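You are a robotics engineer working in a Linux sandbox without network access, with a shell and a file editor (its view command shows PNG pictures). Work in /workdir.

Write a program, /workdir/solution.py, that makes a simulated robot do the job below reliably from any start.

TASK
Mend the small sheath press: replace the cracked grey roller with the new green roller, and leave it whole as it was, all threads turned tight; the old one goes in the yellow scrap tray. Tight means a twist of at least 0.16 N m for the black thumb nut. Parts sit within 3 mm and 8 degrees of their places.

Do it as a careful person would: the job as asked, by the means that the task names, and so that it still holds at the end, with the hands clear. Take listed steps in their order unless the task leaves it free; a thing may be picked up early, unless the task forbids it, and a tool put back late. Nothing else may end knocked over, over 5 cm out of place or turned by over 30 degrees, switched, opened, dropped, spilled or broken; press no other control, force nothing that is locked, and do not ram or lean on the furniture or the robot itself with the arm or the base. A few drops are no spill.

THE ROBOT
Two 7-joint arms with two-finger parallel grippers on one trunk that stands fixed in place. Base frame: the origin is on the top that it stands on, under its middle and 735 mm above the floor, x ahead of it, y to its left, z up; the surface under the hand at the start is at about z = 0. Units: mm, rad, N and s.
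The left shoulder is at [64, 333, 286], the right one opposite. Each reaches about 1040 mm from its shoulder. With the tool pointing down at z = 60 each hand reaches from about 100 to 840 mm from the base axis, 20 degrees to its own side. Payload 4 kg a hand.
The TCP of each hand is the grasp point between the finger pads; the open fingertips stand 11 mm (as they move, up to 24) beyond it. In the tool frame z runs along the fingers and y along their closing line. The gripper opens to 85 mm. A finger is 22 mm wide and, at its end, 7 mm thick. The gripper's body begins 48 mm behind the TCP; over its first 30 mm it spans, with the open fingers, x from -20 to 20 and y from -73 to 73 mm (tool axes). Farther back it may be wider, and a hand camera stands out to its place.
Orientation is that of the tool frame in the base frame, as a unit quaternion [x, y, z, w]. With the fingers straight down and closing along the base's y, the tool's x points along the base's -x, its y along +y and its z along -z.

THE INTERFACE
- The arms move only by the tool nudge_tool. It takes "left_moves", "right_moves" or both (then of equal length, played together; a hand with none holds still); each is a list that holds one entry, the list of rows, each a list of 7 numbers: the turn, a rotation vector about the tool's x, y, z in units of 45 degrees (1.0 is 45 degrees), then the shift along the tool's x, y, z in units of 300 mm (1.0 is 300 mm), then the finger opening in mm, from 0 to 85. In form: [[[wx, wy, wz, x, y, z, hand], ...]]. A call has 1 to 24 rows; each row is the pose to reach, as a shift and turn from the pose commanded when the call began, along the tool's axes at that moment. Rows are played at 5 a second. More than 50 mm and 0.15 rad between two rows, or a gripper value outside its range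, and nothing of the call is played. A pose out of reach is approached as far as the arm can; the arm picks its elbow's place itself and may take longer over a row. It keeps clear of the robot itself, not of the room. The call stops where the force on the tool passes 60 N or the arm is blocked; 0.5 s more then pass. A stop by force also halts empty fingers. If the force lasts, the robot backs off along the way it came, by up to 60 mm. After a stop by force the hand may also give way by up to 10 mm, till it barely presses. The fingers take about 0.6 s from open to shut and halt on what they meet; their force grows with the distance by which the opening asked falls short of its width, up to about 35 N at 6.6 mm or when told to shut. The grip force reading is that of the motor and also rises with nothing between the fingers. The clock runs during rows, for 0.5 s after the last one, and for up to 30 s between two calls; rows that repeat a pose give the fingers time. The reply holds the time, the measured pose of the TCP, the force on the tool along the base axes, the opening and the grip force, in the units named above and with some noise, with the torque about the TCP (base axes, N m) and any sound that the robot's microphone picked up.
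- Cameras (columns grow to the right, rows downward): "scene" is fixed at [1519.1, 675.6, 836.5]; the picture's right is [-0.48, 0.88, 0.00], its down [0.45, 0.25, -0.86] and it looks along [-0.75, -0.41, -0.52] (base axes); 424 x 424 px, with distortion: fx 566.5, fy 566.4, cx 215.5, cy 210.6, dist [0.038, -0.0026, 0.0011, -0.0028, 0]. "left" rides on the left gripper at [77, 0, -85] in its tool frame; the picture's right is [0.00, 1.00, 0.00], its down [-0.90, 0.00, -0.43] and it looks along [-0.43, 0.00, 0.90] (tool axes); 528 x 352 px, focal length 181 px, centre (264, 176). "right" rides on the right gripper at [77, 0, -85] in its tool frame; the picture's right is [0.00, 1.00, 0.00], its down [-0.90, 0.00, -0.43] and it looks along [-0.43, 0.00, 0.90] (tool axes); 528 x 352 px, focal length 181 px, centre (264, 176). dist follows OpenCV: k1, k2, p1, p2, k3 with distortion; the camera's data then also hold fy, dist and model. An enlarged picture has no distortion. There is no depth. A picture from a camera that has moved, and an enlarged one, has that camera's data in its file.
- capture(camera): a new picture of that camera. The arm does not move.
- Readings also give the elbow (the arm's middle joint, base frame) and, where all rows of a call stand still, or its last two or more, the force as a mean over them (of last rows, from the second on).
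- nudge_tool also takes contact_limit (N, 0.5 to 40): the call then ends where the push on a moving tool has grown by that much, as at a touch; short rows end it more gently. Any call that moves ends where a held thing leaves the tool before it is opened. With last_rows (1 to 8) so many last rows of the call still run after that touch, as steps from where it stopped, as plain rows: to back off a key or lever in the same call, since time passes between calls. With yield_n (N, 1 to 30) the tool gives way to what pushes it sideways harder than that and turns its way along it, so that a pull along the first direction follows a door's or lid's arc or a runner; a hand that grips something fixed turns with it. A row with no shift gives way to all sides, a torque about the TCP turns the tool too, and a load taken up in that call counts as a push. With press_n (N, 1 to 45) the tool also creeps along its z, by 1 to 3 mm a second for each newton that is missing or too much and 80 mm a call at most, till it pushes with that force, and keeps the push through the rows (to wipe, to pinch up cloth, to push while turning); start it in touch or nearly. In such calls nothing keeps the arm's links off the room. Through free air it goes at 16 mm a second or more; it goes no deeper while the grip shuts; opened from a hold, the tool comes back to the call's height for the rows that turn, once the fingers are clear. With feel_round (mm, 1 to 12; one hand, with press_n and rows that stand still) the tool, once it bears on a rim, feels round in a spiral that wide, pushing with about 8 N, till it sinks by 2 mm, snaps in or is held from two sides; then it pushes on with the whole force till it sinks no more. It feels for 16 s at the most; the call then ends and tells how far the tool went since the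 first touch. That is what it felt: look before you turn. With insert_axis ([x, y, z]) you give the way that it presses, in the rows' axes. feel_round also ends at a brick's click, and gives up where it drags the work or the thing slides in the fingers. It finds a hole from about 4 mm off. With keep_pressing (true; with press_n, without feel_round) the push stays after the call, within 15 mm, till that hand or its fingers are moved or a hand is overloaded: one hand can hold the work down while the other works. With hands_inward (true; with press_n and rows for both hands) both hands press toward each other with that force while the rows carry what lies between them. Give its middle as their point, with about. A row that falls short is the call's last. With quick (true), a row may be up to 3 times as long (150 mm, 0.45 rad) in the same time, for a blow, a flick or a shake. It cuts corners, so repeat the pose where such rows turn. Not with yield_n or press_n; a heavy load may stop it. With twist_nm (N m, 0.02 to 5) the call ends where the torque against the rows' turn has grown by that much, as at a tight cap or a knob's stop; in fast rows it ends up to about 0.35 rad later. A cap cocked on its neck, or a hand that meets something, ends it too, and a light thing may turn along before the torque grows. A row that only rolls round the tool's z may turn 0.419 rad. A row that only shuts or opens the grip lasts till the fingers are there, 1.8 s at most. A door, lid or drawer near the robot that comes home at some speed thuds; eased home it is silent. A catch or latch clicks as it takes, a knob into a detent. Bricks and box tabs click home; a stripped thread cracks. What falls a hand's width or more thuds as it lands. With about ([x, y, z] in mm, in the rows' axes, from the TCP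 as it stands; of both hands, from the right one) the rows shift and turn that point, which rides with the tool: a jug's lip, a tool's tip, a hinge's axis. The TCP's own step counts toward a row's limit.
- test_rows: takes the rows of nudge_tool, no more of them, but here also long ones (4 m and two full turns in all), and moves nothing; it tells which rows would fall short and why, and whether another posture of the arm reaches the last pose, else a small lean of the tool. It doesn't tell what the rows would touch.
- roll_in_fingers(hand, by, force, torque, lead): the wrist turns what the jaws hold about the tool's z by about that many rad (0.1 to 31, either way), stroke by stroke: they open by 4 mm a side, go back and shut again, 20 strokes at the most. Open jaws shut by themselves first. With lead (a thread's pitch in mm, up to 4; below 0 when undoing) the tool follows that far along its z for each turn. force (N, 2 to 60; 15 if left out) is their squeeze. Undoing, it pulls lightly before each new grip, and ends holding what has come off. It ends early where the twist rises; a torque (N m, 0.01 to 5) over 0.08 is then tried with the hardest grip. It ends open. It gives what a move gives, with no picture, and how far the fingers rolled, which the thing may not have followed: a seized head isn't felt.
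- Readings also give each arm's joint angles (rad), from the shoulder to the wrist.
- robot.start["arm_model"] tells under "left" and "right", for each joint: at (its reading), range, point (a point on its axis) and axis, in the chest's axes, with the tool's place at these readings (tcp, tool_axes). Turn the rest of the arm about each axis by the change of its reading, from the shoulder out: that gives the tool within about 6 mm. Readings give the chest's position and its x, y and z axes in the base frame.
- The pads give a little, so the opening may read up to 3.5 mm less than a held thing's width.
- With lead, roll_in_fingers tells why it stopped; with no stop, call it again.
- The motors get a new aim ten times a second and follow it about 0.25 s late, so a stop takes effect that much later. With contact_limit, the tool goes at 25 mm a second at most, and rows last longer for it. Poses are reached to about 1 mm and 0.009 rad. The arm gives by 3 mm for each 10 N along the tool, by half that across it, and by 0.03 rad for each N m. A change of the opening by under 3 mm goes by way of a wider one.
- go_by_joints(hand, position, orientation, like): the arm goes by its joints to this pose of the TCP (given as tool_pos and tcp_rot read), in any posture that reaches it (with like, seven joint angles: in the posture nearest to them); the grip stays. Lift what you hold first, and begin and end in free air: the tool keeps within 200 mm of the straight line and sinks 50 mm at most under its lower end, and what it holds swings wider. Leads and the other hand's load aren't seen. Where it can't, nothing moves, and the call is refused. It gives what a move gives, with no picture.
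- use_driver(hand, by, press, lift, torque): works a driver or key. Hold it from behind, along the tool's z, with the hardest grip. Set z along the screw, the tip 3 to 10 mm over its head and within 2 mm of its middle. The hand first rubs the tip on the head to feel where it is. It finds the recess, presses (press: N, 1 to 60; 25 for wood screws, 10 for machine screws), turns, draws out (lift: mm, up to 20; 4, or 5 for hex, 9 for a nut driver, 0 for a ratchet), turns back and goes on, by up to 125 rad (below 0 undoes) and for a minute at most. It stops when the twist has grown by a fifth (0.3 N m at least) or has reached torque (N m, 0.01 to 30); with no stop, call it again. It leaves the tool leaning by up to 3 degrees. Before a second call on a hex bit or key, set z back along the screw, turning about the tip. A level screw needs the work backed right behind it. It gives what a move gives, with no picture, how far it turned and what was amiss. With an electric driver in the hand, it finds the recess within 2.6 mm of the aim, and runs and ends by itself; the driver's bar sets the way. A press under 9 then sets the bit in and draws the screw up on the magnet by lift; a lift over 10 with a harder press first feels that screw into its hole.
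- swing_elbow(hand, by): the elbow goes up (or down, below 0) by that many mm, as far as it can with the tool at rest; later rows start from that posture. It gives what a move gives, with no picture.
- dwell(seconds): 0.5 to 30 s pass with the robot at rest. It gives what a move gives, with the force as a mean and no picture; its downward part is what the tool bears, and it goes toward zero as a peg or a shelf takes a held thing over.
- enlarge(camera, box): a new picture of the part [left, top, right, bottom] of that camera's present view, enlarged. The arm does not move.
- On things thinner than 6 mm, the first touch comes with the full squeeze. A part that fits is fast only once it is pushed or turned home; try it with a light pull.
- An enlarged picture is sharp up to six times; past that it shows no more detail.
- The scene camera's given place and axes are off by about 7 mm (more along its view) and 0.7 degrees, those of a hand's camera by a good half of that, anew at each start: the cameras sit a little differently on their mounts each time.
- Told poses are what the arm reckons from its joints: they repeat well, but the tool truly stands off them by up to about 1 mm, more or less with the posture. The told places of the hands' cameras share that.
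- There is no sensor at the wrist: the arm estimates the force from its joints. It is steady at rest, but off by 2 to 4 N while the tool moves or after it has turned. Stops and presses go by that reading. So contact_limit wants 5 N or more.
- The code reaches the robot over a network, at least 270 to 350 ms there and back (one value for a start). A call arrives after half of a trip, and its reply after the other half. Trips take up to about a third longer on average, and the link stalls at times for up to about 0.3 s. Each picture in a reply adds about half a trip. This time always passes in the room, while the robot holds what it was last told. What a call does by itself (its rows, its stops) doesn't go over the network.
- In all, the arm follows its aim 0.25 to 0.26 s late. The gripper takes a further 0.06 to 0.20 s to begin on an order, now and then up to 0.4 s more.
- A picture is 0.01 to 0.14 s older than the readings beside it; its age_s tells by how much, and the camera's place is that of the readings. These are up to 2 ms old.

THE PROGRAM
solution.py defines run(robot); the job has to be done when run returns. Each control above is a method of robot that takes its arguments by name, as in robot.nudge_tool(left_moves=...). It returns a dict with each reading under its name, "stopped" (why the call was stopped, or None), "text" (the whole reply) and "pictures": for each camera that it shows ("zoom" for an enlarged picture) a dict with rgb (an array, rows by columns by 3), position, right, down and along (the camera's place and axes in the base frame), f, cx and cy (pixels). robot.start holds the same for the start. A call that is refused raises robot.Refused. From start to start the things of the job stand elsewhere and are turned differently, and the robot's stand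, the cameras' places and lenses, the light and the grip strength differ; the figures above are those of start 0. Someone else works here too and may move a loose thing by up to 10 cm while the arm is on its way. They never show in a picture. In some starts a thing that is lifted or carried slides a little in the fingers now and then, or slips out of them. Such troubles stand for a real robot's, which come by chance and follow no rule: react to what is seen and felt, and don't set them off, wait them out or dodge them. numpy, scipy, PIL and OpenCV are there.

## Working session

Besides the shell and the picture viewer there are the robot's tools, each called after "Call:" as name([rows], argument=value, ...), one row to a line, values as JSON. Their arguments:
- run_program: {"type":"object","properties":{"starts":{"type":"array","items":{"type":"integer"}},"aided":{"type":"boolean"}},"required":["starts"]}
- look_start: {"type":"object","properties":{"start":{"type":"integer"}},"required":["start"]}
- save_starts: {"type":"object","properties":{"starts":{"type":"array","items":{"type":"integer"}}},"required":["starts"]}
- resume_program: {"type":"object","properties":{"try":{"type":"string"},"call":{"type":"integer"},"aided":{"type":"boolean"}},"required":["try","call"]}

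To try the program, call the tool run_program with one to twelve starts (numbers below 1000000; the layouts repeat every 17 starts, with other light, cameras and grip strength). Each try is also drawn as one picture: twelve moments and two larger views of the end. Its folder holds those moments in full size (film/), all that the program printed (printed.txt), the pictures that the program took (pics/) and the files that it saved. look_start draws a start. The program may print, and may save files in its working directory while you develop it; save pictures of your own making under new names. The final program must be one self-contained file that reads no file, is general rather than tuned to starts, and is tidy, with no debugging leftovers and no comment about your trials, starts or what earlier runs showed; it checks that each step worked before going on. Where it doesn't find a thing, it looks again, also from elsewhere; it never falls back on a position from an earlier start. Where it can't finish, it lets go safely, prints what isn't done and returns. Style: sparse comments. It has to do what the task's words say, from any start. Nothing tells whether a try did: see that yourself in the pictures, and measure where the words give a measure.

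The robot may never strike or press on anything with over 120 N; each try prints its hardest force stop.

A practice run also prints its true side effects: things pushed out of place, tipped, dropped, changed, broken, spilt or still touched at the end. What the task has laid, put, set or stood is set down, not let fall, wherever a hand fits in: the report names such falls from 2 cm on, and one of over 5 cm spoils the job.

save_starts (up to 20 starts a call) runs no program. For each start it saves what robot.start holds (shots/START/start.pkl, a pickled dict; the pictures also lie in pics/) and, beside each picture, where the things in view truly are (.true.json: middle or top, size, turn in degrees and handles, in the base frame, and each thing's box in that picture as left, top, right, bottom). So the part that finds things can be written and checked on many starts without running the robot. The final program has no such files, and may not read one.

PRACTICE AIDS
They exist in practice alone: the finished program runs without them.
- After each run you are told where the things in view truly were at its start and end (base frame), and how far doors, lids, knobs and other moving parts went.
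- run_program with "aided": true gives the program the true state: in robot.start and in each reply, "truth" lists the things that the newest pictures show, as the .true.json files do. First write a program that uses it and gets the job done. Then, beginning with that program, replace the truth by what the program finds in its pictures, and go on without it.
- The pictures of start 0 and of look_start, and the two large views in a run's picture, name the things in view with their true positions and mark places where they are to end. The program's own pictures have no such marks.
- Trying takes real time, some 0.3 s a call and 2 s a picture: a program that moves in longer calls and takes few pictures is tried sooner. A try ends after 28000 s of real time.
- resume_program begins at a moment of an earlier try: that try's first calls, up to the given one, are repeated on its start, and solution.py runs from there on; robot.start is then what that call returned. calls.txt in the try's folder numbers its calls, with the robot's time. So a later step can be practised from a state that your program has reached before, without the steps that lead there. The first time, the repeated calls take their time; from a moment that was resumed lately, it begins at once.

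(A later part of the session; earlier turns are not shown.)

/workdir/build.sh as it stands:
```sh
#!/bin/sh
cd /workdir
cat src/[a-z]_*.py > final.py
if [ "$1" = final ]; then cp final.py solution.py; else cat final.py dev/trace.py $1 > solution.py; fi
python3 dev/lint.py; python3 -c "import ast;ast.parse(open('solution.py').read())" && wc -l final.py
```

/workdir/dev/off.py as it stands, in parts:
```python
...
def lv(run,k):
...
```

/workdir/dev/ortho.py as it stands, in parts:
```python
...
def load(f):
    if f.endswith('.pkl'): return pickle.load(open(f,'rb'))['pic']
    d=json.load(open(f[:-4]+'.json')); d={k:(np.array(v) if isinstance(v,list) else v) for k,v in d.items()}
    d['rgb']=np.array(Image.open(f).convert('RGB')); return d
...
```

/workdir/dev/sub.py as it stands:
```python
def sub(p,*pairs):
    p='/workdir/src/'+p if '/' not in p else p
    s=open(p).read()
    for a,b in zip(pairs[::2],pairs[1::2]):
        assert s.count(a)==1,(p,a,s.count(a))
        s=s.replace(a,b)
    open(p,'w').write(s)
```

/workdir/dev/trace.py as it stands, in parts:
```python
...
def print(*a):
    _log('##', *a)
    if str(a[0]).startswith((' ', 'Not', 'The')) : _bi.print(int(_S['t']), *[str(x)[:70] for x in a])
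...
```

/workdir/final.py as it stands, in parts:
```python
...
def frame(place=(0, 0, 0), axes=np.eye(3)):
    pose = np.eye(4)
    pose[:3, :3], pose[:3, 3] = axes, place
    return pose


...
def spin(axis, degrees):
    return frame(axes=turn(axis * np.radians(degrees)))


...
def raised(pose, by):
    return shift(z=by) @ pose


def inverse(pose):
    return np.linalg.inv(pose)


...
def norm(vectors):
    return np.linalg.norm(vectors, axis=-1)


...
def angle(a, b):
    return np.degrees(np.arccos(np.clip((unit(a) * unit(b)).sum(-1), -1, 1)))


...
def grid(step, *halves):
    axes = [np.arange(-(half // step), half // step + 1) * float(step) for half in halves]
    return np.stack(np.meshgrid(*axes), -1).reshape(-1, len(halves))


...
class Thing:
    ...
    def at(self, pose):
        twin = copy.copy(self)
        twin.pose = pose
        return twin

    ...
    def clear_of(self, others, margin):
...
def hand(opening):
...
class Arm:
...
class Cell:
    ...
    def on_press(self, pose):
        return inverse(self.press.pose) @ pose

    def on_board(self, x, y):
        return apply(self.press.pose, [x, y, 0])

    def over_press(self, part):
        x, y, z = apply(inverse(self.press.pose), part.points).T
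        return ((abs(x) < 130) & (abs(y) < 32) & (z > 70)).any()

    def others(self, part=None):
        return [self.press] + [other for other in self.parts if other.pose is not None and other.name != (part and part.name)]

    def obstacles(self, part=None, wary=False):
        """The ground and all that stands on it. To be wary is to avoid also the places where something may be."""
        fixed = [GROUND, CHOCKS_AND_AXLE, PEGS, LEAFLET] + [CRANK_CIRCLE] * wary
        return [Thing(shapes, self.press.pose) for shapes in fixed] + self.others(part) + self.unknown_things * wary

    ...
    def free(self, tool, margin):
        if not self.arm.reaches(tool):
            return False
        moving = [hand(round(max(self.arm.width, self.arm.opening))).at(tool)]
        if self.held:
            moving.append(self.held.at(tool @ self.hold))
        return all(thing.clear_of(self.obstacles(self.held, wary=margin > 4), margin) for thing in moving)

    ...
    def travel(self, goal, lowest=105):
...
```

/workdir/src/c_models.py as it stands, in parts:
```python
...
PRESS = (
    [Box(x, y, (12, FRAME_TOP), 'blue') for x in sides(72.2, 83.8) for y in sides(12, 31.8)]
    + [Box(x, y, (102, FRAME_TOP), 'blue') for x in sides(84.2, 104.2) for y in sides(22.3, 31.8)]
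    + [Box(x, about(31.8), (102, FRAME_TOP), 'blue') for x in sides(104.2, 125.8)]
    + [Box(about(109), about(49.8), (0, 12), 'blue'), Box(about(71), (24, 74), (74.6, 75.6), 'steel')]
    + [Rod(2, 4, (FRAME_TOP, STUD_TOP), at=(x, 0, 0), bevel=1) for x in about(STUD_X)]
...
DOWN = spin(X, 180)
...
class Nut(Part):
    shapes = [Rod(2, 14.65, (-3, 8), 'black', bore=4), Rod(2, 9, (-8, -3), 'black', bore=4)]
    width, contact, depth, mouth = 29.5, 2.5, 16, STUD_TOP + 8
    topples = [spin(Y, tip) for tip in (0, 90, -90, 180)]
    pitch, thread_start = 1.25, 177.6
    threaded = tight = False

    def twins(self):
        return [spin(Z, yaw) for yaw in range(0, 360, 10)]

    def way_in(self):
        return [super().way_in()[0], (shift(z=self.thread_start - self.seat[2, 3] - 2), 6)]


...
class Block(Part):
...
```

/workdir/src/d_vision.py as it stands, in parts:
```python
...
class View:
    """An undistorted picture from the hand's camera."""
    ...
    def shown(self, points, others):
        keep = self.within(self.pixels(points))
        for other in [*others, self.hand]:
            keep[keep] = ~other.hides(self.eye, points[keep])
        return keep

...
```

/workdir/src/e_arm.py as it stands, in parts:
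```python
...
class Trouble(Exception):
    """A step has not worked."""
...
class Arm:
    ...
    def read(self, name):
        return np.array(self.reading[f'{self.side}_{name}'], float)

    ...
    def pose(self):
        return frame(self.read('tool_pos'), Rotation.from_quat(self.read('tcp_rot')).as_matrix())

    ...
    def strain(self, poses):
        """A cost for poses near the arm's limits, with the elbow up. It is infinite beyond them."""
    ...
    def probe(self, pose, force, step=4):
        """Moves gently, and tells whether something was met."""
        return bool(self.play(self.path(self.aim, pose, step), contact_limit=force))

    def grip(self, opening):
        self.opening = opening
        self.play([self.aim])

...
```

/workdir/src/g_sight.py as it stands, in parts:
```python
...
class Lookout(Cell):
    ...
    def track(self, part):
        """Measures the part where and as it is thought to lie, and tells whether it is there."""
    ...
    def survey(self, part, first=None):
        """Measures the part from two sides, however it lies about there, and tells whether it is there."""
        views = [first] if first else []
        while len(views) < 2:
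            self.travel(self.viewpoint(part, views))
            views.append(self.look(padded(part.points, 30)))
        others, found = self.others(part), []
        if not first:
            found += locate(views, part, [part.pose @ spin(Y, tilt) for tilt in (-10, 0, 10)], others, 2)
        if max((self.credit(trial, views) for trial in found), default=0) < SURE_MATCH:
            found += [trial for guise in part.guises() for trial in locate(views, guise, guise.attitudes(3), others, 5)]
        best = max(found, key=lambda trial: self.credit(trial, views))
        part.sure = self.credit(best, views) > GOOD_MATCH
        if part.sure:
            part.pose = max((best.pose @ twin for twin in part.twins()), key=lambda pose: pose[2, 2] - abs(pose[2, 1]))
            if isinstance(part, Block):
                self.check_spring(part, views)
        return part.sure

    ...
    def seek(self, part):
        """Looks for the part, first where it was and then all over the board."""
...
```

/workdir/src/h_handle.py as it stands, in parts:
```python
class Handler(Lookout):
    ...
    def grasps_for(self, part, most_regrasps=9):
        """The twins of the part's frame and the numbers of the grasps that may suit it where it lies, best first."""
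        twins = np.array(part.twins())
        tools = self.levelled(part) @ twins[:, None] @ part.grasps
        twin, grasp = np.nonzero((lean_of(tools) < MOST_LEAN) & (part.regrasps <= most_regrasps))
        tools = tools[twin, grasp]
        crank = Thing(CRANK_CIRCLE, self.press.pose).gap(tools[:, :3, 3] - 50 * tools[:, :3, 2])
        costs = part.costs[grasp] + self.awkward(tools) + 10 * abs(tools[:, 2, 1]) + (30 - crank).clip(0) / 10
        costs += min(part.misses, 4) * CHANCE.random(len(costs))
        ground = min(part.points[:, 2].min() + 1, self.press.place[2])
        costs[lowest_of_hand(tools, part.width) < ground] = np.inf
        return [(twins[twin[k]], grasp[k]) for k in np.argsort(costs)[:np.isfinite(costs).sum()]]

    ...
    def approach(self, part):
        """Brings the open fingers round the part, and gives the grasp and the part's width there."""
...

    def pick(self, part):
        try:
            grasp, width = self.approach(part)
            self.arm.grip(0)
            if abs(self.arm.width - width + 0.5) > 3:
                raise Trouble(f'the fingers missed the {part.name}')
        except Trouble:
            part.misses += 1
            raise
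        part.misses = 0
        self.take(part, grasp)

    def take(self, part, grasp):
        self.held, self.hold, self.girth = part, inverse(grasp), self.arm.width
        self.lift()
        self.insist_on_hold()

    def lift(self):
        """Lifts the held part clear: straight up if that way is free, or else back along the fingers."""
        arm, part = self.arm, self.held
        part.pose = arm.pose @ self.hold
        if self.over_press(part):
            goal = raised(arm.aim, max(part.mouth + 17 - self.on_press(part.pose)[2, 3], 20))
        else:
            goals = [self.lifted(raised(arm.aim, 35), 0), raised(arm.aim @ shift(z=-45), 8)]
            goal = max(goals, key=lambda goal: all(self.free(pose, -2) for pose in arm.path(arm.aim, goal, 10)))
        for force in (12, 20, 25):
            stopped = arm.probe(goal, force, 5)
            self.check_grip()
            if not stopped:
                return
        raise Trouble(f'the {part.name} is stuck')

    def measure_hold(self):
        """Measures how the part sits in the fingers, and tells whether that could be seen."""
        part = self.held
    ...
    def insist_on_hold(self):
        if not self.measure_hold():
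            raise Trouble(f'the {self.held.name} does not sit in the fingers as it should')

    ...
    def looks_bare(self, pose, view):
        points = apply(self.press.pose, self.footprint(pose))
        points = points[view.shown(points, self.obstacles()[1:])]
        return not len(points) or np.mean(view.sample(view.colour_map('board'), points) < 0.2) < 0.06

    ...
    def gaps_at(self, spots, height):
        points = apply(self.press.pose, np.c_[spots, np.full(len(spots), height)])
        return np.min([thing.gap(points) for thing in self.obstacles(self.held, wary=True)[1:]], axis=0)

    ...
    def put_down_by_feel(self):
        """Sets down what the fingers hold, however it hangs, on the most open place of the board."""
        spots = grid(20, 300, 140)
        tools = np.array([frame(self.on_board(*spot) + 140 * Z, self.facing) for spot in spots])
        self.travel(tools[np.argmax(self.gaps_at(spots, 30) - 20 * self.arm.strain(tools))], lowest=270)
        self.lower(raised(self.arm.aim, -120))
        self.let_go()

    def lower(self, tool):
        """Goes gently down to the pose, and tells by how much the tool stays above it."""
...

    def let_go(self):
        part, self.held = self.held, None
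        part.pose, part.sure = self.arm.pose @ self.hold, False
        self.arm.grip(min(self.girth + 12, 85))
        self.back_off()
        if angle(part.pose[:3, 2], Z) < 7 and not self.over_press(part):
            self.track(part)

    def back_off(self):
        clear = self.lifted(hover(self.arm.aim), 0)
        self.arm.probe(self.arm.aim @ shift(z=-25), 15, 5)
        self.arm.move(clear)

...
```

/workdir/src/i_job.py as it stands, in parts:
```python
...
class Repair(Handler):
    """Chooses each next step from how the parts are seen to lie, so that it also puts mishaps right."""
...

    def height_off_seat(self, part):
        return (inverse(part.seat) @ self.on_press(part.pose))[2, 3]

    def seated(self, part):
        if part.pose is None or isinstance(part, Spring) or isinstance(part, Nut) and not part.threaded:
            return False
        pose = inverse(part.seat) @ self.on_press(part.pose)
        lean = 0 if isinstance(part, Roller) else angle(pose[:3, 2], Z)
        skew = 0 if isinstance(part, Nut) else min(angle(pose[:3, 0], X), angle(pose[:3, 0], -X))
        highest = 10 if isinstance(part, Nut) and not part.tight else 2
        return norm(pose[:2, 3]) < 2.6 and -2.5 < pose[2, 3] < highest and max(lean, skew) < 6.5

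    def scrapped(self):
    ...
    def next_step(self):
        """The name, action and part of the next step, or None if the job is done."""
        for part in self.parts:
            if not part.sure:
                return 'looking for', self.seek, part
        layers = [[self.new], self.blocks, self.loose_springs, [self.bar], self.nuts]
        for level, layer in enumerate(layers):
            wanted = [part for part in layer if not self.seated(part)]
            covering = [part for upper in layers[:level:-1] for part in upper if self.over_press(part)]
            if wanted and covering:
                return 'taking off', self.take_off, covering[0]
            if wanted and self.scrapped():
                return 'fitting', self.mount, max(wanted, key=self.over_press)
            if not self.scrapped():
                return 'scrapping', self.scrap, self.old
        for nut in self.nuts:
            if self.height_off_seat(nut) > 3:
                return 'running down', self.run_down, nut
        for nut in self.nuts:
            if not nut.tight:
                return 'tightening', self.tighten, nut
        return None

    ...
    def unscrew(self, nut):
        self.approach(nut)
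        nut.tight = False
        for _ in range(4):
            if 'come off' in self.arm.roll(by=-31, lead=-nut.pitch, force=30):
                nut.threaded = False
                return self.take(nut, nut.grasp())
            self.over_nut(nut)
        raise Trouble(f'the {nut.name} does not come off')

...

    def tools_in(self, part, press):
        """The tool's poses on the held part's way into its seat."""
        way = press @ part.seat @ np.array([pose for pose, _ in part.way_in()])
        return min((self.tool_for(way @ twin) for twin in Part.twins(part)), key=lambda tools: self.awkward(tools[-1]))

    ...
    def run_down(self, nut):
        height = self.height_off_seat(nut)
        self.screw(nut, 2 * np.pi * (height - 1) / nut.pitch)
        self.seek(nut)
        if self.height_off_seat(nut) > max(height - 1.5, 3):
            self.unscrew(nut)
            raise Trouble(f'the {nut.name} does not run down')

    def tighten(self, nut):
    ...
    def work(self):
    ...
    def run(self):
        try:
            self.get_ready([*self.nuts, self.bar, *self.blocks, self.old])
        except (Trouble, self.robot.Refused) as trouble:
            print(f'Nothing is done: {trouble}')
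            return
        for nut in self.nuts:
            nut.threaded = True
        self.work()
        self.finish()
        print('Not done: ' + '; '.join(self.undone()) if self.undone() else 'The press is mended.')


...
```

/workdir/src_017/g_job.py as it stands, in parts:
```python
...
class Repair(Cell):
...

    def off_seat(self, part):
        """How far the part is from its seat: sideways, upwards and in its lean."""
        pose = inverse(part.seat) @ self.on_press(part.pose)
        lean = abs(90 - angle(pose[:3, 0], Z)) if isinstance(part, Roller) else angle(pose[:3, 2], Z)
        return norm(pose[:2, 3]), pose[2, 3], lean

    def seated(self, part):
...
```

View /workdir/pics/m.png

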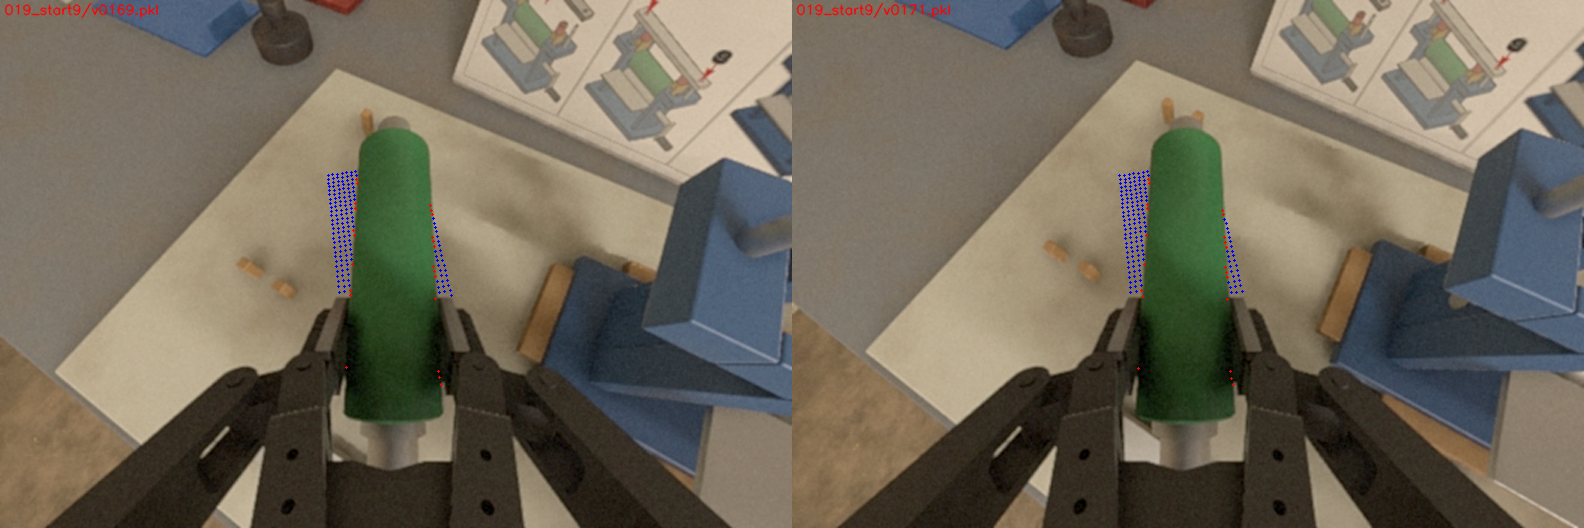

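```bash
cd /workdir; cp -r src src_019; cat > /tmp/e.py <<'E'
exec(open('dev/sub.py').read())
sub('h_handle.py',
"""        points = points[view.shown(points, self.obstacles()[1:])]
        return not len(points)""",
"""        others = self.obstacles(self.held)[1:] + [self.held.at(view.tool @ self.hold)]
        points = points[np.all([view.shown(points + offset, others) for offset in grid(6, 6, 6, 0)], axis=0)]
        return len(points) < 30""",
"""            if not stopped:
                return
        raise Trouble(f'the {part.name} is stuck')
""",
"""            if not stopped:
                return
        self.lower(start)
        self.let_go()
        raise Trouble(f'the {part.name} is stuck')
""",
"""        arm, part = self.arm, self.held
        part.pose = arm.pose @ self.hold
""",
"""        arm, part, start = self.arm, self.held, self.arm.aim
        part.pose = arm.pose @ self.hold
""",
"""        spots = grid(20, 300, 140)
        tools = np.array([frame(self.on_board(*spot) + 140 * Z, self.facing) for spot in spots])
        self.travel(tools[np.argmax(self.gaps_at(spots, 30) - 20 * self.arm.strain(tools))], lowest=270)
        self.lower(raised(self.arm.aim, -120))
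        self.let_go()
""",
"""        spots = grid(20, 300, 80) + [0, 40]
        tools = np.array([frame(self.on_board(*spot) + 20 * Z, self.facing) for spot in spots])
        for tool in tools[np.argsort(20 * self.arm.strain(tools) - self.gaps_at(spots, 30))]:
            if self.free(raised(tool, 150), 12) and hand(85).at(tool).clear_of(self.obstacles(self.held, wary=True)[1:], 5):
                self.travel(raised(tool, 150), lowest=270)
                self.lower(tool)
                return self.let_go()
        raise Trouble(f'there is no room for the {self.held.name}')
""",
"""    def let_go(self):
        part, self.held = self.held, None
        part.pose, part.sure = self.arm.pose @ self.hold, False
        self.arm.grip(min(self.girth + 12, 85))
        self.back_off()
        if angle(part.pose[:3, 2], Z) < 7 and not self.over_press(part):
            self.track(part)
""",
"""    def let_go(self):
        part, self.held = self.held, None
        part.pose, part.sure = self.arm.pose @ self.hold, False
        self.arm.grip(min(self.girth + 12, 85))
        self.back_off()
        if angle(part.pose[:3, 2], Z) < 7 and not self.over_press(part):
            self.track(part)
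""",
"""    def pick(self, part):
        try:
            grasp, width = self.approach(part)
            self.arm.grip(0)
            if abs(self.arm.width - width + 0.5) > 3:
                raise Trouble(f'the fingers missed the {part.name}')
        except Trouble:
            part.misses += 1
            raise
        part.misses = 0
        self.take(part, grasp)

    def take(self, part, grasp):
        self.held, self.hold, self.girth = part, inverse(grasp), self.arm.width
        self.lift()
        self.insist_on_hold()
""",
"""    def grip(self, part):
        part.misses += 1
        grasp, width = self.approach(part)
        self.arm.grip(0)
        if abs(self.arm.width - width + 0.5) > 3:
            raise Trouble(f'the fingers missed the {part.name}')
        self.note_hold(part, grasp)

    def note_hold(self, part, grasp):
        self.held, self.hold, self.girth = part, inverse(grasp), self.arm.width

    def pick(self, part):
        self.grip(part)
        self.lift()
        part.misses = 0
        self.insist_on_hold()
""")
sub('g_sight.py',
"""[part.pose @ spin(Y, tilt) for tilt in (-10, 0, 10)], others, 2)""",
"""[part.pose @ spin(axis, tilt) for axis in (X, Y) for tilt in (-9, 0, 9)], others, 3)""")
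sub('i_job.py',
"""    def height_off_seat(self, part):
        return (inverse(part.seat) @ self.on_press(part.pose))[2, 3]
""",
"""    def off_seat(self, part):
        return inverse(part.seat) @ self.on_press(part.pose)

    def height_off_seat(self, part):
        return self.off_seat(part)[2, 3]
""",
"""        pose = inverse(part.seat) @ self.on_press(part.pose)
        lean""",
"""        pose = self.off_seat(part)
        lean""",
"""< 2.6 and -2.5 < pose[2, 3] < highest and max(lean, skew) < 6.5
""",
"""< 3 and -2.5 < pose[2, 3] < highest and skew < 6.5 and lean < 11

    def leans_in_slot(self, part):
        return isinstance(part, Block) and part.misses < 4 and norm(self.off_seat(part)[:3, 3]) < 6
""",
"""            if wanted and covering:
""",
"""            if wanted and self.leans_in_slot(wanted[0]):
                return 'straightening', self.straighten, wanted[0]
            if wanted and covering:
""",
"""    def pick(self, part):
        on_stud = isinstance(part, Nut) and part.threaded
        if on_stud:
            self.unscrew(part)
        else:
            super().pick(part)
""",
"""    def grip(self, part):
        if isinstance(part, Nut) and part.threaded:
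            self.unscrew(part)
        else:
            super().grip(part)
""",
"""self.take(nut, nut.grasp())""", """self.note_hold(nut, nut.grasp())""",
"""    def tools_in(self, part, press):
""",
"""    def straighten(self, block):
        \"\"\"Tips a block back onto its seat when its foot has ridden up on the roller's shoulder.\"\"\"
        self.grip(block)
        self.bar.sure = not self.over_press(self.bar)
        for nut in self.nuts:
            nut.tight = False
        try:
            for tool in self.tools_in(block, self.press.pose)[-2:]:
                self.lower(tool)
        finally:
            self.let_go()
        self.seek(block)
        if self.seated(block):
            block.misses = 0

    def tools_in(self, part, press):
""",
"""            self.unscrew(nut)
            raise Trouble(f'the {nut.name} does not run down')
""",
"""            self.pick(nut)
            raise Trouble(f'the {nut.name} does not run down')
        for block in self.blocks:
            block.sure = False
""")
E
python3 /tmp/e.py; ./build.sh; cat dev/mock.py
```

```text
1642 final.py
# Kinematic mock: true poses stand in for vision; random slips land parts in random rests.
import sys,pickle,glob,time
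exec(''.join(open(f).read() for f in sorted(glob.glob('/workdir/src/[a-z]_*.py'))))
np.set_printoptions(precision=1,suppress=True,linewidth=200)
import warnings; warnings.simplefilter('ignore')
def show(P): return np.r_[P[:3,3],Rotation.from_matrix(P[:3,:3]).as_euler('ZYX',degrees=True)]
START=pickle.load(open(sorted(glob.glob('/workdir/shots/*/start.pkl'))[0],'rb'))
PP=shift(580,179,12)
class Mock:
    class Refused(Exception): pass
    start=START
    def __init__(s,seed,slip):
        s.rng=np.random.default_rng(seed); s.pose=frame((560,200,380))@DOWN; s.w=85; s.held=None; s.slip=slip; s.calls=0; s.drops=[]
    def reading(s,stop=None):
        r=dict(START); r.update({'left_tool_pos':s.pose[:3,3].copy(),'left_tcp_rot':Rotation.from_matrix(s.pose[:3,:3]).as_quat(),'left_grip_width':s.w,
            'left_joint angles':[0,0,0,1,0,1,-np.arctan2(s.pose[1,0],s.pose[0,0])],'stopped':stop,'text':'','left_ft_force':[0,0,0]})
        return r
    def drop(s):
        p=s.held; s.held=None; s.w=0
        at=s.true[p.name][:3,3]
        def land(p,at,sd):
            for k in range(500):
                xy=at[:2]+s.rng.normal(0,sd+k/10,2)
                rest=p.rests[s.rng.integers(len(p.rests))]
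                z=12 if BOARD.gap(np.array([*(xy-PP[:2,3]),-1]))<0 else 0
                pose=shift(*xy,z)@spin(Z,s.rng.uniform(0,360))@rest
                th=p.at(pose); loc=apply(inverse(PP),th.points)
                if loc[:,1].max()>205 or loc[:,1].min()<-148: continue
                if isinstance(p,Roller) and (abs(apply(inverse(s.true['scrap tray']),th.points)).max(0)[:2]<(91,106)).all(): pose=raised(pose,4.1); th=p.at(pose)
                obs=[Thing(x,PP) for x in (PRESS,CHOCKS_AND_AXLE,PEGS)]+[q.at(s.true[q.name]) for q in s.job.parts if q is not p and q.name in s.true]
                if th.clear_of(obs,0.01) and BOARD.gap(loc).min()>-0.1:
                    s.true[p.name]=pose; s.drops.append(p.name); print('   DROP',p.name,show(inverse(PP)@pose)); return
        land(p,at,25)
        if isinstance(p,Block) and p.name not in s.bare and s.rng.random()<.7:
            s.bare.add(p.name); land(p.spring,at,40)
    def nudge_tool(s,left_moves,contact_limit=None):
        s.calls+=1
        rows=np.array(left_moves[0]); base=s.pose; last=np.zeros(6)
        assert len(rows)<=24
        for r in rows:
            v=np.r_[r[:3]*np.pi/4,r[3:6]*300]
            assert norm(v[3:]-last[3:])<=50.01 and norm(turn_vector(turn(last[:3]).T@turn(v[:3])))<=0.15,(v,last)
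            assert 0<=r[6]<=85
            last=v; new=base@frame(v[3:],turn(v[:3]))
            if s.held:
                p=s.held; th=p.at(new@s.hold); loc=inverse(PP)@th.pose
                if isinstance(p,Nut) and abs(abs(loc[0,3])-115)<2 and abs(loc[1,3])<2 and loc[2,3]<178: 
                    if norm(v[:3])>.5: s.stuck=True
                if getattr(s,'stuck',False) and r[6]==0: new[2,3]=min(new[2,3],s.pose[2,3])
                if contact_limit and th.points[:,2].min()<11.9 and new[2,3]<s.pose[2,3]:
                    s.pose=raised(new,12-th.points[:,2].min()); s.true[p.name]=s.pose@s.hold; return s.reading("row's line")
                way=norm(new[:3,3]-s.pose[:3,3])
                s.true[p.name]=new@s.hold
                if way>10 and s.rng.random()<s.slip*way/350:
                    s.pose=new; s.drop(); return s.reading('the held thing left the tool')
            s.pose=new
            if not s.job.arm.reaches(new): print('   !! out of reach',show(new))
            h=hand(round(s.w)).at(new)
            obs=[Thing(x,PP) for x in (GROUND,PRESS,LEAFLET)]+[q.at(s.true[q.name]) for q in s.job.parts if q.name in s.true and q is not s.held and q is not s.job.held]
            if not h.clear_of(obs,-2): print('   !! hand collides',show(inverse(PP)@new@DOWN),[getattr(o,'name','fixed') for o in obs if not h.clear_of([o],-2)])
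        o=rows[-1][6]
        if o==0 and not s.held:
            near=[q for q in s.job.parts if q.name in s.true and not isinstance(q,Tray) and q.at(s.true[q.name]).gap(apply(s.pose,[[0,0,17]]))[0]<8]
            if near:
                p=min(near,key=lambda q:q.at(s.true[q.name]).gap(apply(s.pose,[[0,0,17]]))[0]); s.held=p; s.hold=inverse(s.pose)@s.true[p.name]
                s.w=p.thickness if isinstance(p,Block) and abs(s.hold[1,0])>.7 else p.width
            else: s.w=0
        elif o>0:
            if s.held and isinstance(s.held,Spring) and s.true[s.held.name][2,3]>120:
                s.bare.discard(s.held.name.replace('spring','block')); del s.true[s.held.name]
            s.held=None; s.w=o; s.stuck=False
        return s.reading()
    def roll_in_fingers(s,hand,by,lead,force=15,torque=None):
        p=min(s.job.nuts,key=lambda q:norm(s.true[q.name][:3,3]-s.pose[:3,3])); z=s.true[p.name][2,3]-12
        dz=np.clip(z-by/2/np.pi*1.25,170.3,177.7)-z
        s.pose=raised(s.pose,dz); s.true[p.name]=raised(s.true[p.name],dz)
        if by<0 and z+dz>177.6:
            s.held=p; s.w=p.width; s.hold=inverse(p.grasp()); return s.reading('come off, still held')
        return s.reading('torque asked for' if z+dz<170.31 else None)
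    def go_by_joints(s,position,orientation,**k):
        s.pose=frame(position,Rotation.from_quat(orientation).as_matrix()); return s.reading()
def trial(seed,slip):
    r=Mock(seed,slip); j=r.job=Repair(r); rng=r.rng; r.bare=set()
    j.arm=Arm(r,'left',r.reading()); j.press=Thing(PRESS,PP); j.facing=DOWN[:3,:3]
    r.true={p.name:PP@p.seat for p in j.parts if p.seat is not None}
    r.true['scrap tray']=shift(265+rng.uniform(-60,30)*(rng.random()<.3),168+rng.uniform(-50,80)*(rng.random()<.3),12)
    while True:
        r.true['green roller']=g=shift(rng.uniform(797,973),rng.uniform(132,275),32)@spin(Z,rng.uniform(0,360))
        if j.new.at(g).clear_of([Thing(PRESS+PEGS+CHOCKS_AND_AXLE,PP)],3): break
    print('green',show(g),'tray',show(r.true['scrap tray']))
    def ready(fitted):
        for p in fitted: p.pose,p.sure=r.true[p.name],True
    def near(p,d): return p.name in r.true and norm(p.pose[:3,3]-r.true[p.name][:3,3])<d
    def tidy(p):
        p.pose=max((r.true[p.name]@t for t in p.twins()),key=lambda q:q[2,2]-abs(q[2,1])); p.sure=True
        if isinstance(p,Block):
            p.shapes=Block.bare if p.name in r.bare else Block.sprung
            if p.shapes is Block.sprung or p.spring.pose is None: p.spring.pose=p.pose; j.lose(p.spring)
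    def track(p):
        p.sure=near(p,8)
        if p.sure: p.pose=min((r.true[p.name]@t for t in p.twins()),key=lambda q:abs(q-p.pose)[:3,:3].sum())
        return p.sure
    class V: pass
    def survey(p,first=None):
        views=[]
        for k in range(2):
            j.travel(j.viewpoint(p,views)); v=V(); v.eye=(r.pose@LENS)[:3,3]; views.append(v)
        p.sure=near(p,25)
        if p.sure: tidy(p)
        return p.sure
    def scan(p,point):
        if abs(r.true[p.name][:2,3]-point[:2]).max()<190: p.pose=r.true[p.name]; return survey(p)
    def hold():
        j.held.pose=r.pose@j.hold; return True
    j.get_ready=ready; j.track=track; j.survey=survey; j.scan=scan; j.measure_hold=hold; j.look=lambda *a:None; j.looks_bare=lambda *a:True; j.sight_press=lambda x:PP
    for name in ('plan_grasp','free_spot'):
        def wrap(f=getattr(j,name),name=name):
            def g(*a):
                t=time.time(); o=f(*a)
                print('    ',name,(show(o[1]@DOWN),show(a[0].pose@o[0]@o[1]@DOWN)) if name=='plan_grasp' else (show(inverse(PP)@o),show(j.tool_for(o)@DOWN)),round(time.time()-t,1)); return o
            return g
        setattr(j,name,wrap())
    t=time.time(); j.run(); print('RESULT',seed,not j.undone(),r.drops,r.calls,round(time.time()-t))
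if __name__=='__main__':
    for seed in range(int(sys.argv[1]),int(sys.argv[2])): trial(seed,float(sys.argv[3]))
```

```bash
cd /workdir; cat > /tmp/e.py <<'E'
exec(open('dev/sub.py').read())
sub('i_job.py',
"""        try:
            for tool in self.tools_in(block, self.press.pose)[-2:]:
                self.lower(tool)
        finally:
            self.let_go()
""",
"""        for tool in self.tools_in(block, self.press.pose)[-2:]:
            self.arm.probe(tool, 20, 2)
        self.let_go()
""",
"""        for nut in self.nuts:
            nut.threaded = True
        self.work()""", """        self.work()""")
sub('c_models.py', "    threaded = tight = False\n", "    threaded, tight = True, False\n")
sub('h_handle.py', "min(part.misses, 4) *", "np.clip(part.misses - 1, 0, 4) *")
E
python3 /tmp/e.py; sed -i 's/\.misses/.tries/g' src/*.py
cat > mkresume.py <<'E'
# mkresume.py RUN PKL [extra code]  -> dev/resume.py
import sys,pickle,glob,json,numpy as np
run,k=sys.argv[1],int(sys.argv[2])
d=pickle.load(open(glob.glob(f'/workdir/runs/{run}*/v{k:04d}.pkl')[0],'rb'))
am=pickle.load(open(sorted(glob.glob('/workdir/shots/*/start.pkl'))[0],'rb'))['arm_model']
L=lambda a: None if a is None else np.array(a).tolist()
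am=json.loads(json.dumps(am,default=L))
D=json.loads(json.dumps({k:d[k] for k in ('mount','white','press','parts','threaded','tight','laid','bare','hints','held','hold')},default=L))
open('/workdir/dev/resume.py','w').write(f'''
_D={D!r}
_AM={am!r}
def _ready(self,fitted):
    self.robot.start.setdefault('arm_model',_AM)
    self.arm=Arm(self.robot,'left',self.robot.start)
    View.mount=np.array(_D['mount']); View.white=np.array(_D['white'])
    self.press=Thing(PRESS,np.array(_D['press']))
    self.facing=(self.press.pose@DOWN)[:3,:3]
    for b,bare in zip(self.blocks,_D['bare']):
        if bare: b.shapes=Block.bare
    for n,a,b in zip(self.nuts,_D['threaded'],_D['tight']): n.threaded,n.tight=a,b
    self.laid_in_tray=_D['laid']
    for p in self.parts:
        p.hint=_D['hints'][p.name]
        if _D['parts'].get(p.name) is not None: p.pose=np.array(_D['parts'][p.name]); p.sure=True
        if p.name==_D['held']: self.held,self.hold,self.girth=p,np.array(_D['hold']),self.arm.width; self.arm.opening=0
    {sys.argv[3] if len(sys.argv)>3 else ''}
Repair.get_ready=_ready
''')
E
python3 mkresume.py 019_start7 291 "self.blocks[0].sure=self.blocks[1].sure=False"; ./build.sh dev/resume.py; grep -n "tries" src/*.py
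```

```text
1638 final.py
src/c_models.py:76:        self.pose, self.sure, self.hint, self.tries = None, False, hint, 0
src/d_vision.py:79:        entries = thing.entry(self.eye, ends)
src/d_vision.py:80:        colours = np.array([shape.colour or '' for shape in thing.shapes])[entries.argmin(0)]
src/d_vision.py:81:        hit = np.isfinite(entries.min(0)) & (colours != '')
src/d_vision.py:82:        points = self.eye + (ends[hit] - self.eye) * entries.min(0)[hit, None]
src/h_handle.py:30:        costs += np.clip(part.tries - 1, 0, 4) * CHANCE.random(len(costs))
src/h_handle.py:61:        part.tries += 1
src/h_handle.py:74:        part.tries = 0
src/i_job.py:44:        return isinstance(part, Block) and part.tries < 4 and norm(self.off_seat(part)[:3, 3]) < 6
src/i_job.py:50:        return inside and (self.laid_in_tray or self.old.tries > 3)
src/i_job.py:156:            block.tries = 0
```

Call:
resume_program(try="019_start7", call=291, aided=true)

```text
start 7: the program ran to its end; ended at 3631 s after 904 calls; force stops 0; side effects: none; picture: runs/021_start7/film.png
truly, at the start (base frame, mm): green roller middle [797.0, 275.0, 32.0], turned 42.0 degrees; brass bearing block middle [658.0, 179.0, 138.0], turned 180.0 degrees; red rubber spring middle [657.0, 180.0, 153.0], turned 180.0 degrees; brass bearing block middle [502.0, 179.0, 138.0], turned -180.0 degrees; red rubber spring middle [502.0, 180.0, 153.0], turned 180.0 degrees; top bar middle [579.0, 179.0, 168.0], turned 180.0 degrees; black thumb nut middle [695.0, 179.0, 182.0], turned -180.0 degrees; black thumb nut middle [465.0, 179.0, 182.0], turned -180.0 degrees; cracked grey roller middle [580.0, 178.0, 108.0], turned 180.0 degrees; mangle scrap top [265.0, 169.0,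 16.0], turned -180.0 degrees; yellow scrap tray middle [265.0, 168.0, 27.0], turned -180.0 degrees
truly, at the end (base frame, mm): green roller middle [579.0, 178.0, 108.0], turned 0.0 degrees; brass bearing block middle [657.0, 177.0, 139.0], turned 180.0 degrees; red rubber spring middle [657.0, 177.0, 154.0], turned -167.0 degrees; brass bearing block middle [502.0, 178.0, 139.0], turned 180.0 degrees; red rubber spring middle [501.0, 177.0, 154.0], turned -100.0 degrees; top bar middle [579.0, 178.0, 169.0], turned -180.0 degrees; black thumb nut middle [695.0, 178.0, 182.0], turned 32.0 degrees; black thumb nut middle [465.0, 178.0, 182.0], turned -23.0 degrees; cracked grey roller middle [266.0, 169.0, 36.0], turned -90.0 degrees; mangle scrap top [265.0, 168.0, 16.0], turned -180.0 degrees; yellow scrap tray middle [265.0, 168.0, 27.0], turned -180.0 degrees; small sheath press crank middle [566.0, 177.0, 68.0], turned to 436.4 degrees (shut 0.0, open 360.0); small sheath press middle [580.0, 191.0, 98.0], turned 180.0 degrees; repair work board middle [565.0, 211.0, 17.0], turned 180.0 degrees
truly, parts that move: small sheath press crank turns from 0 (shut) to 360 (open) degrees: 401.4 at the start, 379.8 to 475.4 on the way, 436.4 at the end
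1108   the far block does not stay in its place
1220   the far block does not stay in its place
1320   the far block does not stay in its place
1415   the far block does not stay in its place
1530   the far block does not go in
2101   the near block does not stay in its place
2241   the near block does not stay in its place
2368   the near block does not stay in its place
2494   the near block does not stay in its place
3631 The press is mended.
```

```bash
cd /workdir; W=190 ./lg 021_start7 925 1050 | grep -v -E 'nudge [0-9]+ \[.* w 85' | head -70
```

```text
 939.5 survey 6 near block True [0.78, 0.77, 0.67] [502.7 177.7 119.7 -179.8 11.5 0.6] true [499.0, 178.0, 140.0] -180.0 tilt 12 (12) err [-0.5 -0.1 0.4] 8.0
 939.5 ## looking for the far block
 961.6 survey 12 far block True [0.79, 0.65, 0.53] [655.7 177.7 119.3 -0.1 12.3 -0.2] true [661.0, 178.0, 140.0] -180.0 tilt 12 (12) err [-0.8 -0.3 0.] 1.0
 961.6 ## straightening the near block
 961.6 plan [180. 0. 0.] [3.1 0. 37.9 -0. 10. -0.] (np.float64(31.8), 16) 0.0
 966.4 13 nudge 12 [496.9 178.5 217.5 0.1 -1.4 -0.5] F [0.1, -1.1, -0.2] w 48.1 
 966.4 track 14 near block 0.59 [503. 177.5 119.7 -180. 12. 0.7] true [499.0, 178.0, 140.0] -180.0 tilt 12 (12) err [-0.4 -0.3 0.4]
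 968.1 15 nudge 1 [496.3 177.8 192.5 0.1 -1.9 -0.5] F [-0.3, -1.2, -0.9] w 48.1 
 970.7 16 nudge 9 {'cl': 10} [497.8 177.8 157.7 0.1 -1.9 -0.5] F [0.2, 1.4, 2.9] w 48.1 
 972.2 17 nudge 1 [497.9 178.1 157.9 0.1 -1.9 -0.5] F [-0.4, 1.1, 4.6] w 32.0 
 974.0 18 nudge 5 {'cl': 20} [508.5 178.4 156.1 -0. 17.7 -0.2] F [1.0, 2.1, -0.4] w 32.0 
 975.5 19 nudge 3 {'cl': 20} [504.1 178.5 156. -0.1 10.2 0.1] F [2.6, 0.5, 2.6] w 32.0 
 976.9 20 nudge 1 [503.1 178.4 153.7 0. 10.1 0.1] F [3.1, 0.5, -0.2] w 44.5 
 978.8 21 nudge 5 {'cl': 15} [507.4 178.4 179. 0. 10. 0.1] F [-0.2, 1.0, -0.6] w 44.5 
 979.9 22 nudge 1 [509.8 178.6 213.3 0. 10. 0.1] F [-2.9, -1.8, 0.5] w 44.5 
 983.2 23 nudge 12 [500.4 118.9 269.6 -90.2 -0.1 -0.2] F [-0.8, -2.7, 1.8] w 84.8 
 989.0 25 nudge 22 [501.3 228.9 269.4 75. 0.3 0.] F [-1.2, -3.3, 1.2] w 84.8 
 990.3 26 nudge 2 [501.3 238.6 269.6 90. 0.1 0.1] F [-1.2, -3.2, 1.1] w 84.8 
 990.3 survey 27 near block True [0.79, 0.67, 0.59] [501.5 180.2 116. 0.5 -0.7 6.4] true [502.0, 178.0, 138.0] 180.0 tilt 1 (6) err [-0.8 -0.2 -1.] 0.8
 990.3 ## looking for the top bar
 994.9 28 nudge 12 [578.9 178.9 386.4 -0.1 0.1 -0.1] F [-2.0, 0.7, -0.3] w 84.8 
 998.8 30 nudge 12 [579.3 239. 386.1 90.2 0.2 -0.1] F [-2.0, -3.7, 0.9] w 84.8 
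 998.8 survey 31 top bar True [0.71] [579.3 177.7 169.8 -0.1 -0.9 -1.5] true [580.0, 178.0, 170.0] 180.0 tilt 1 (2) err [-0.7 -0.3 -0.2] 9.8
 998.8 ## straightening the far block
 998.8 plan [0. 0. 0.] [-3.1 0. 37.9 0. -10. -0.] (np.float64(31.8), 16) 0.0
 1012.1 32 nudge 12 [662.2 177.3 216.7 -0.5 2.5 -0.1] F [-1.9, -2.3, 1.5] w 48.1 
 1012.1 track 33 far block 0.11 [655.7 177.7 119.3 -0.1 12.3 -0.2] true [661.0, 178.0, 140.0] -180.0 tilt 12 (12) err [-0.8 -0.3 0.]
 1016.0 34 nudge 12 [661.1 237.9 270.3 89.8 -0. -0.2] F [-2.6, -2.5, 2.4] w 84.8 
 1022.0 36 nudge 22 [660.4 127.6 269.9 -75. 0.1 0.1] F [-0.8, -1.5, 0.4] w 84.8 
 1023.3 37 nudge 2 [660.8 117.5 270.5 -90.4 0.1 0.1] F [-2.5, -2.2, 0.9] w 84.8 
 1023.3 survey 38 far block True [0.79, 0.63] [655.8 178. 119.6 0.1 12.3 0.5] true [661.0, 178.0, 140.0] -180.0 tilt 12 (12) err [-0.7 -0.2 0.3] 1.2
 1023.3 plan [0. 0. 0.] [-3.1 0. 37.9 0. -10. -0.] (np.float64(31.8), 16) 0.0
 1028.2 39 nudge 12 [661.7 177.5 217.3 0. 2.3 0.3] F [-2.1, -1.1, 0.2] w 48.1 
 1028.2 track 40 far block 0.08 [655.8 178. 119.6 0.1 12.3 0.5] true [661.0, 178.0, 140.0] -180.0 tilt 12 (12) err [-0.7 -0.2 0.3]
 1032.2 41 nudge 12 [661. 237.9 271. 90. -0.1 0.2] F [-2.3, -5.3, 2.4] w 84.8 
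 1038.1 43 nudge 22 [660.9 127.7 270.7 -75.2 0.2 0.] F [-1.6, -1.0, 0.7] w 84.8 
 1039.4 44 nudge 2 [660.9 117.4 269.7 -90.3 0.1 0.1] F [0.2, -3.6, 0.6] w 84.8 
 1039.4 survey 45 far block True [0.76, 0.74, 0.54] [655.6 177.9 119.9 -0.2 13.2 0.4] true [661.0, 178.0, 140.0] -180.0 tilt 12 (13) err [-0.6 -0.2 0.5] 9.3
 1039.4 plan [0. 0. 0.] [-3.1 0. 37.9 0. -10. -0.] (np.float64(31.8), 16) 0.0
```

```bash
cd /workdir; grep -a -E '##|survey' runs/021_start7/log.txt | awk '$1>1410' | grep -a -v 'looking' | sed 's/   */ /g; s/\[ /[/g; s/ \]/]/g' | grep -a -E '##|block' | awk '{k=$2 $4 $5 $6; if (k!=l || $2=="##") print; l=k}' | cut -c1-150 | head -70; cat > /tmp/t.py <<'E'
exec(open('/workdir/dev/off.py').read())
for k,n in ((14,'near block'),(33,'far block')):
    v=lv('021_start7',k); j=v.job; p=v.part[n]
    print(v.shown(p.points,j.others(p)).mean())
import re
for l in open('/workdir/runs/019_start9/log.txt',errors='ignore'):
    m=re.search(r'track (\d+) (\w+ \w+) ([\d.]+)',l)
    if m:
        v=lv('019_start9',int(m[1])); j=v.job; p=v.part[m[2]]
        print(m[2],m[3],round(v.shown(p.points,j.others(p)).mean(),2),end='; ')
E
python3 /tmp/t.py
```

```text
 1415.1 survey 189 far block True [0.8, 0.79, 0.66] [655.9 177.9 119.6 -0.2 12.3 0.6] true [661.0, 178.0, 140.0] -180.0 tilt 12 (12) err [-0.6 -0.3 0.
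 1415.1 ## the far block does not stay in its place
 1431.6 survey 196 far block True [0.8, 0.64] [655.8 177.8 119.5 -0. 12.4 0.5] true [661.0, 178.0, 140.0] -180.0 tilt 12 (12) err [-0.7 -0.4 0.2] 1.3
 1431.6 ## taking off the top bar
 1460.0 ## fitting the far block
 1530.1 ## the far block does not go in
 1553.5 survey 286 far block True [0.82, 0.81] [528.6 327.8 11.9 -0.5 -0.2 -0.3] true [529.0, 328.0, 33.0] 180.0 tilt 0 (0) err [-0.4 -0.1 0.1] 0.9
 1553.5 ## fitting the far block
 1613.7 survey 328 far block True [0.89] [657.4 177.6 117.2 0.2 -0.6 -6.4] true [658.0, 180.0, 138.0] -180.0 tilt 6 (6) err [-0.8 -0.1 0.3] 1.2
 1613.7 ## fitting the top bar
 1670.7 survey 359 near block True [0.86, 0.82, 0.81] [501.6 177.9 117.5 0.6 -0.4 -5.9] true [502.0, 180.0, 138.0] -180.0 tilt 6 (6) err [-0.6 0.1 0.6
 1680.8 survey 364 far block True [0.84, 0.78] [657.1 178.2 117.4 0.5 0. -4.9] true [658.0, 180.0, 138.0] 180.0 tilt 6 (5) err [-0.9 0. 0.6] 0.8
 1680.8 ## fitting the near nut
 1723.7 ## fitting the far nut
 1770.7 ## running down the near nut
 1976.7 survey 437 near block True [0.7, 0.49, 0.44] [502.8 179.5 119. 0.6 -14.1 0.9] true [499.0, 179.0, 139.0] -180.0 tilt 14 (14) err [-1.3 0.1 0.5
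 1997.5 survey 443 far block True [0.86, 0.85, 0.63] [657.6 178.6 117.9 1. 0.3 0.2] true [659.0, 179.0, 139.0] 180.0 tilt 0 (0) err [-1.3 -0.5 0.1] 0.
 1997.5 ## straightening the near block
 2013.2 survey 450 near block True [0.76, 0.75, 0.48] [503. 179.2 118.9 0.1 -14.1 0.8] true [499.0, 179.0, 139.0] -180.0 tilt 14 (14) err [-1.1 -0.1 0
 2101.0 ## the near block does not stay in its place
 2123.7 survey 485 near block True [0.72, 0.65, 0.37] [503. 179.5 119. -179.2 14.3 -0.6] true [499.0, 179.0, 139.0] -180.0 tilt 14 (14) err [-1.3 0.2 
 2123.7 ## straightening the near block
 2146.6 survey 492 near block True [0.72, 0.5, 0.47] [503. 179.5 119. -179.3 14. -0.9] true [499.0, 179.0, 139.0] -180.0 tilt 14 (14) err [-1.1 0.1 0.
 2241.6 ## the near block does not stay in its place
 2265.5 survey 527 near block True [0.77, 0.75, 0.6] [503. 179.2 119.1 -0.3 -13.9 0.4] true [499.0, 179.0, 139.0] -180.0 tilt 14 (14) err [-1.1 0. 0.6
 2265.5 ## straightening the near block
 2288.9 survey 534 near block True [0.78, 0.74, 0.73] [503. 178.9 119. 0.1 -14.1 -0.7] true [499.0, 179.0, 139.0] -180.0 tilt 14 (14) err [-1.2 0.1 0.
 2368.6 ## the near block does not stay in its place
 2389.8 survey 569 near block True [0.73, 0.71, 0.4] [502.9 178.7 119.1 -179.7 14. 1.] true [499.0, 179.0, 139.0] -180.0 tilt 14 (14) err [-1.3 0.1 0.
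 2389.8 ## straightening the near block
 2410.0 survey 576 near block True [0.78, 0.74] [503. 179. 118.9 -179.7 14.3 0.9] true [499.0, 179.0, 139.0] -180.0 tilt 14 (14) err [-1.2 0.3 0.4] 1.
 2494.7 ## the near block does not stay in its place
 2518.4 survey 611 near block True [0.72, 0.71, 0.36] [503. 179.3 118.7 -179.6 14. -1.] true [499.0, 179.0, 139.0] -180.0 tilt 14 (14) err [-1.2 -0.1 
 2518.4 ## taking off the near nut
 2765.0 ## taking off the far nut
 2804.0 ## taking off the top bar
 2831.4 ## fitting the near block
 2868.7 survey 698 near block True [0.88, 0.63] [501. 178.6 117.6 0.1 -0.4 1.3] true [502.0, 178.0, 138.0] 180.0 tilt 1 (1) err [-1.1 0.1 0.8] 1.2
 2868.7 ## fitting the top bar
 2930.5 survey 728 near block True [0.85, 0.84, 0.78] [501.1 178.3 117.9 0.1 -0.5 2.1] true [502.0, 178.0, 139.0] 180.0 tilt 2 (2) err [-1.1 -0.5 0.1]
 2940.7 survey 733 far block True [0.84, 0.83, 0.8] [656.9 178. 117.8 0.7 -0.5 2.3] true [657.0, 177.0, 139.0] 180.0 tilt 2 (2) err [-0.3 0.2 0.] 1.1
 2940.7 ## fitting the near nut
 2984.7 ## fitting the far nut
 3028.6 ## running down the near nut
 3217.5 survey 805 near block True [0.86] [501.1 178.4 117.8 0.4 -0.5 2.2] true [502.0, 178.0, 139.0] 180.0 tilt 2 (2) err [-1.1 -0.4 0.] 1.1
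 3232.9 survey 811 far block True [0.84, 0.82] [656.4 177.5 117.6 0.3 0.4 0.6] true [657.0, 177.0, 139.0] 180.0 tilt 2 (1) err [-0.5 0.3 -0.2] 1.0
 3232.9 ## running down the far nut
 3424.8 survey 833 near block True [0.83, 0.82] [501.3 177.9 117.7 0.3 -0.7 1.4] true [502.0, 178.0, 139.0] 180.0 tilt 1 (2) err [-1. -0.7 -0.1] 1.2
 3440.1 survey 839 far block True [0.84, 0.79] [656.3 177.8 117.6 0.8 0. 1.4] true [657.0, 177.0, 139.0] 180.0 tilt 1 (1) err [-0.6 0.3 -0.2] 1.4
 3440.1 ## tightening the near nut
 3479.7 ## tightening the far nut
 3567.0 survey 883 near block True [0.83, 0.82, 0.8] [501. 178.4 117.7 -0.1 -0.4 1.6] true [502.0, 178.0, 139.0] 180.0 tilt 1 (2) err [-1.1 -0.2 -0.2]
 3582.9 survey 889 far block True [0.81, 0.8] [656.5 179.2 117.4 -0. 0.3 4.2] true [657.0, 177.0, 139.0] 180.0 tilt 1 (4) err [-0.4 0.6 -0.5] 1.1
 3631.2 ## The press is mended.
0.05952380952380952
0.0
near nut 0.87 0.91; near nut 0.87 1.0; far nut 0.83 0.91; far nut 0.88 1.0; top bar 0.91 0.94; top bar 0.9 0.98; near block 0.89 0.95; near block 0.91 1.0; far block 0.91 0.95; far block 0.91 1.0; grey roller 0.76 1.0; scrap tray 0.8 0.77; scrap tray 0.8 0.77; scrap tray 0.83 0.77; grey roller 0.86 1.0; green roller 0.83 1.0; green roller 0.89 1.0; near block 0.91 1.0; far block 0.91 1.0; top bar 0.9 0.98; near nut 0.86 1.0; far nut 0.88 1.0; near nut 0.89 0.98; far nut 0.85 0.99; near nut 0.88 0.92; far nut 0.86 0.91; near nut 0.87 0.74; near nut 0.87 1.0; far nut 0.83 0.86; top bar 0.83 0.92; top bar 0.91 1.0; far block 0.88 0.93; top bar 0.89 0.99; top bar 0.9 0.95; top bar 0.89 1.0; far block 0.86 0.97; top bar 0.9 0.98; top bar 0.91 0.94; top bar 0.93 0.94; near nut 0.86 1.0; far nut 0.89 1.0; near nut 0.89 1.0; far nut 0.83 0.97; near nut 0.86 0.93; far nut 0.81 0.93; 
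```

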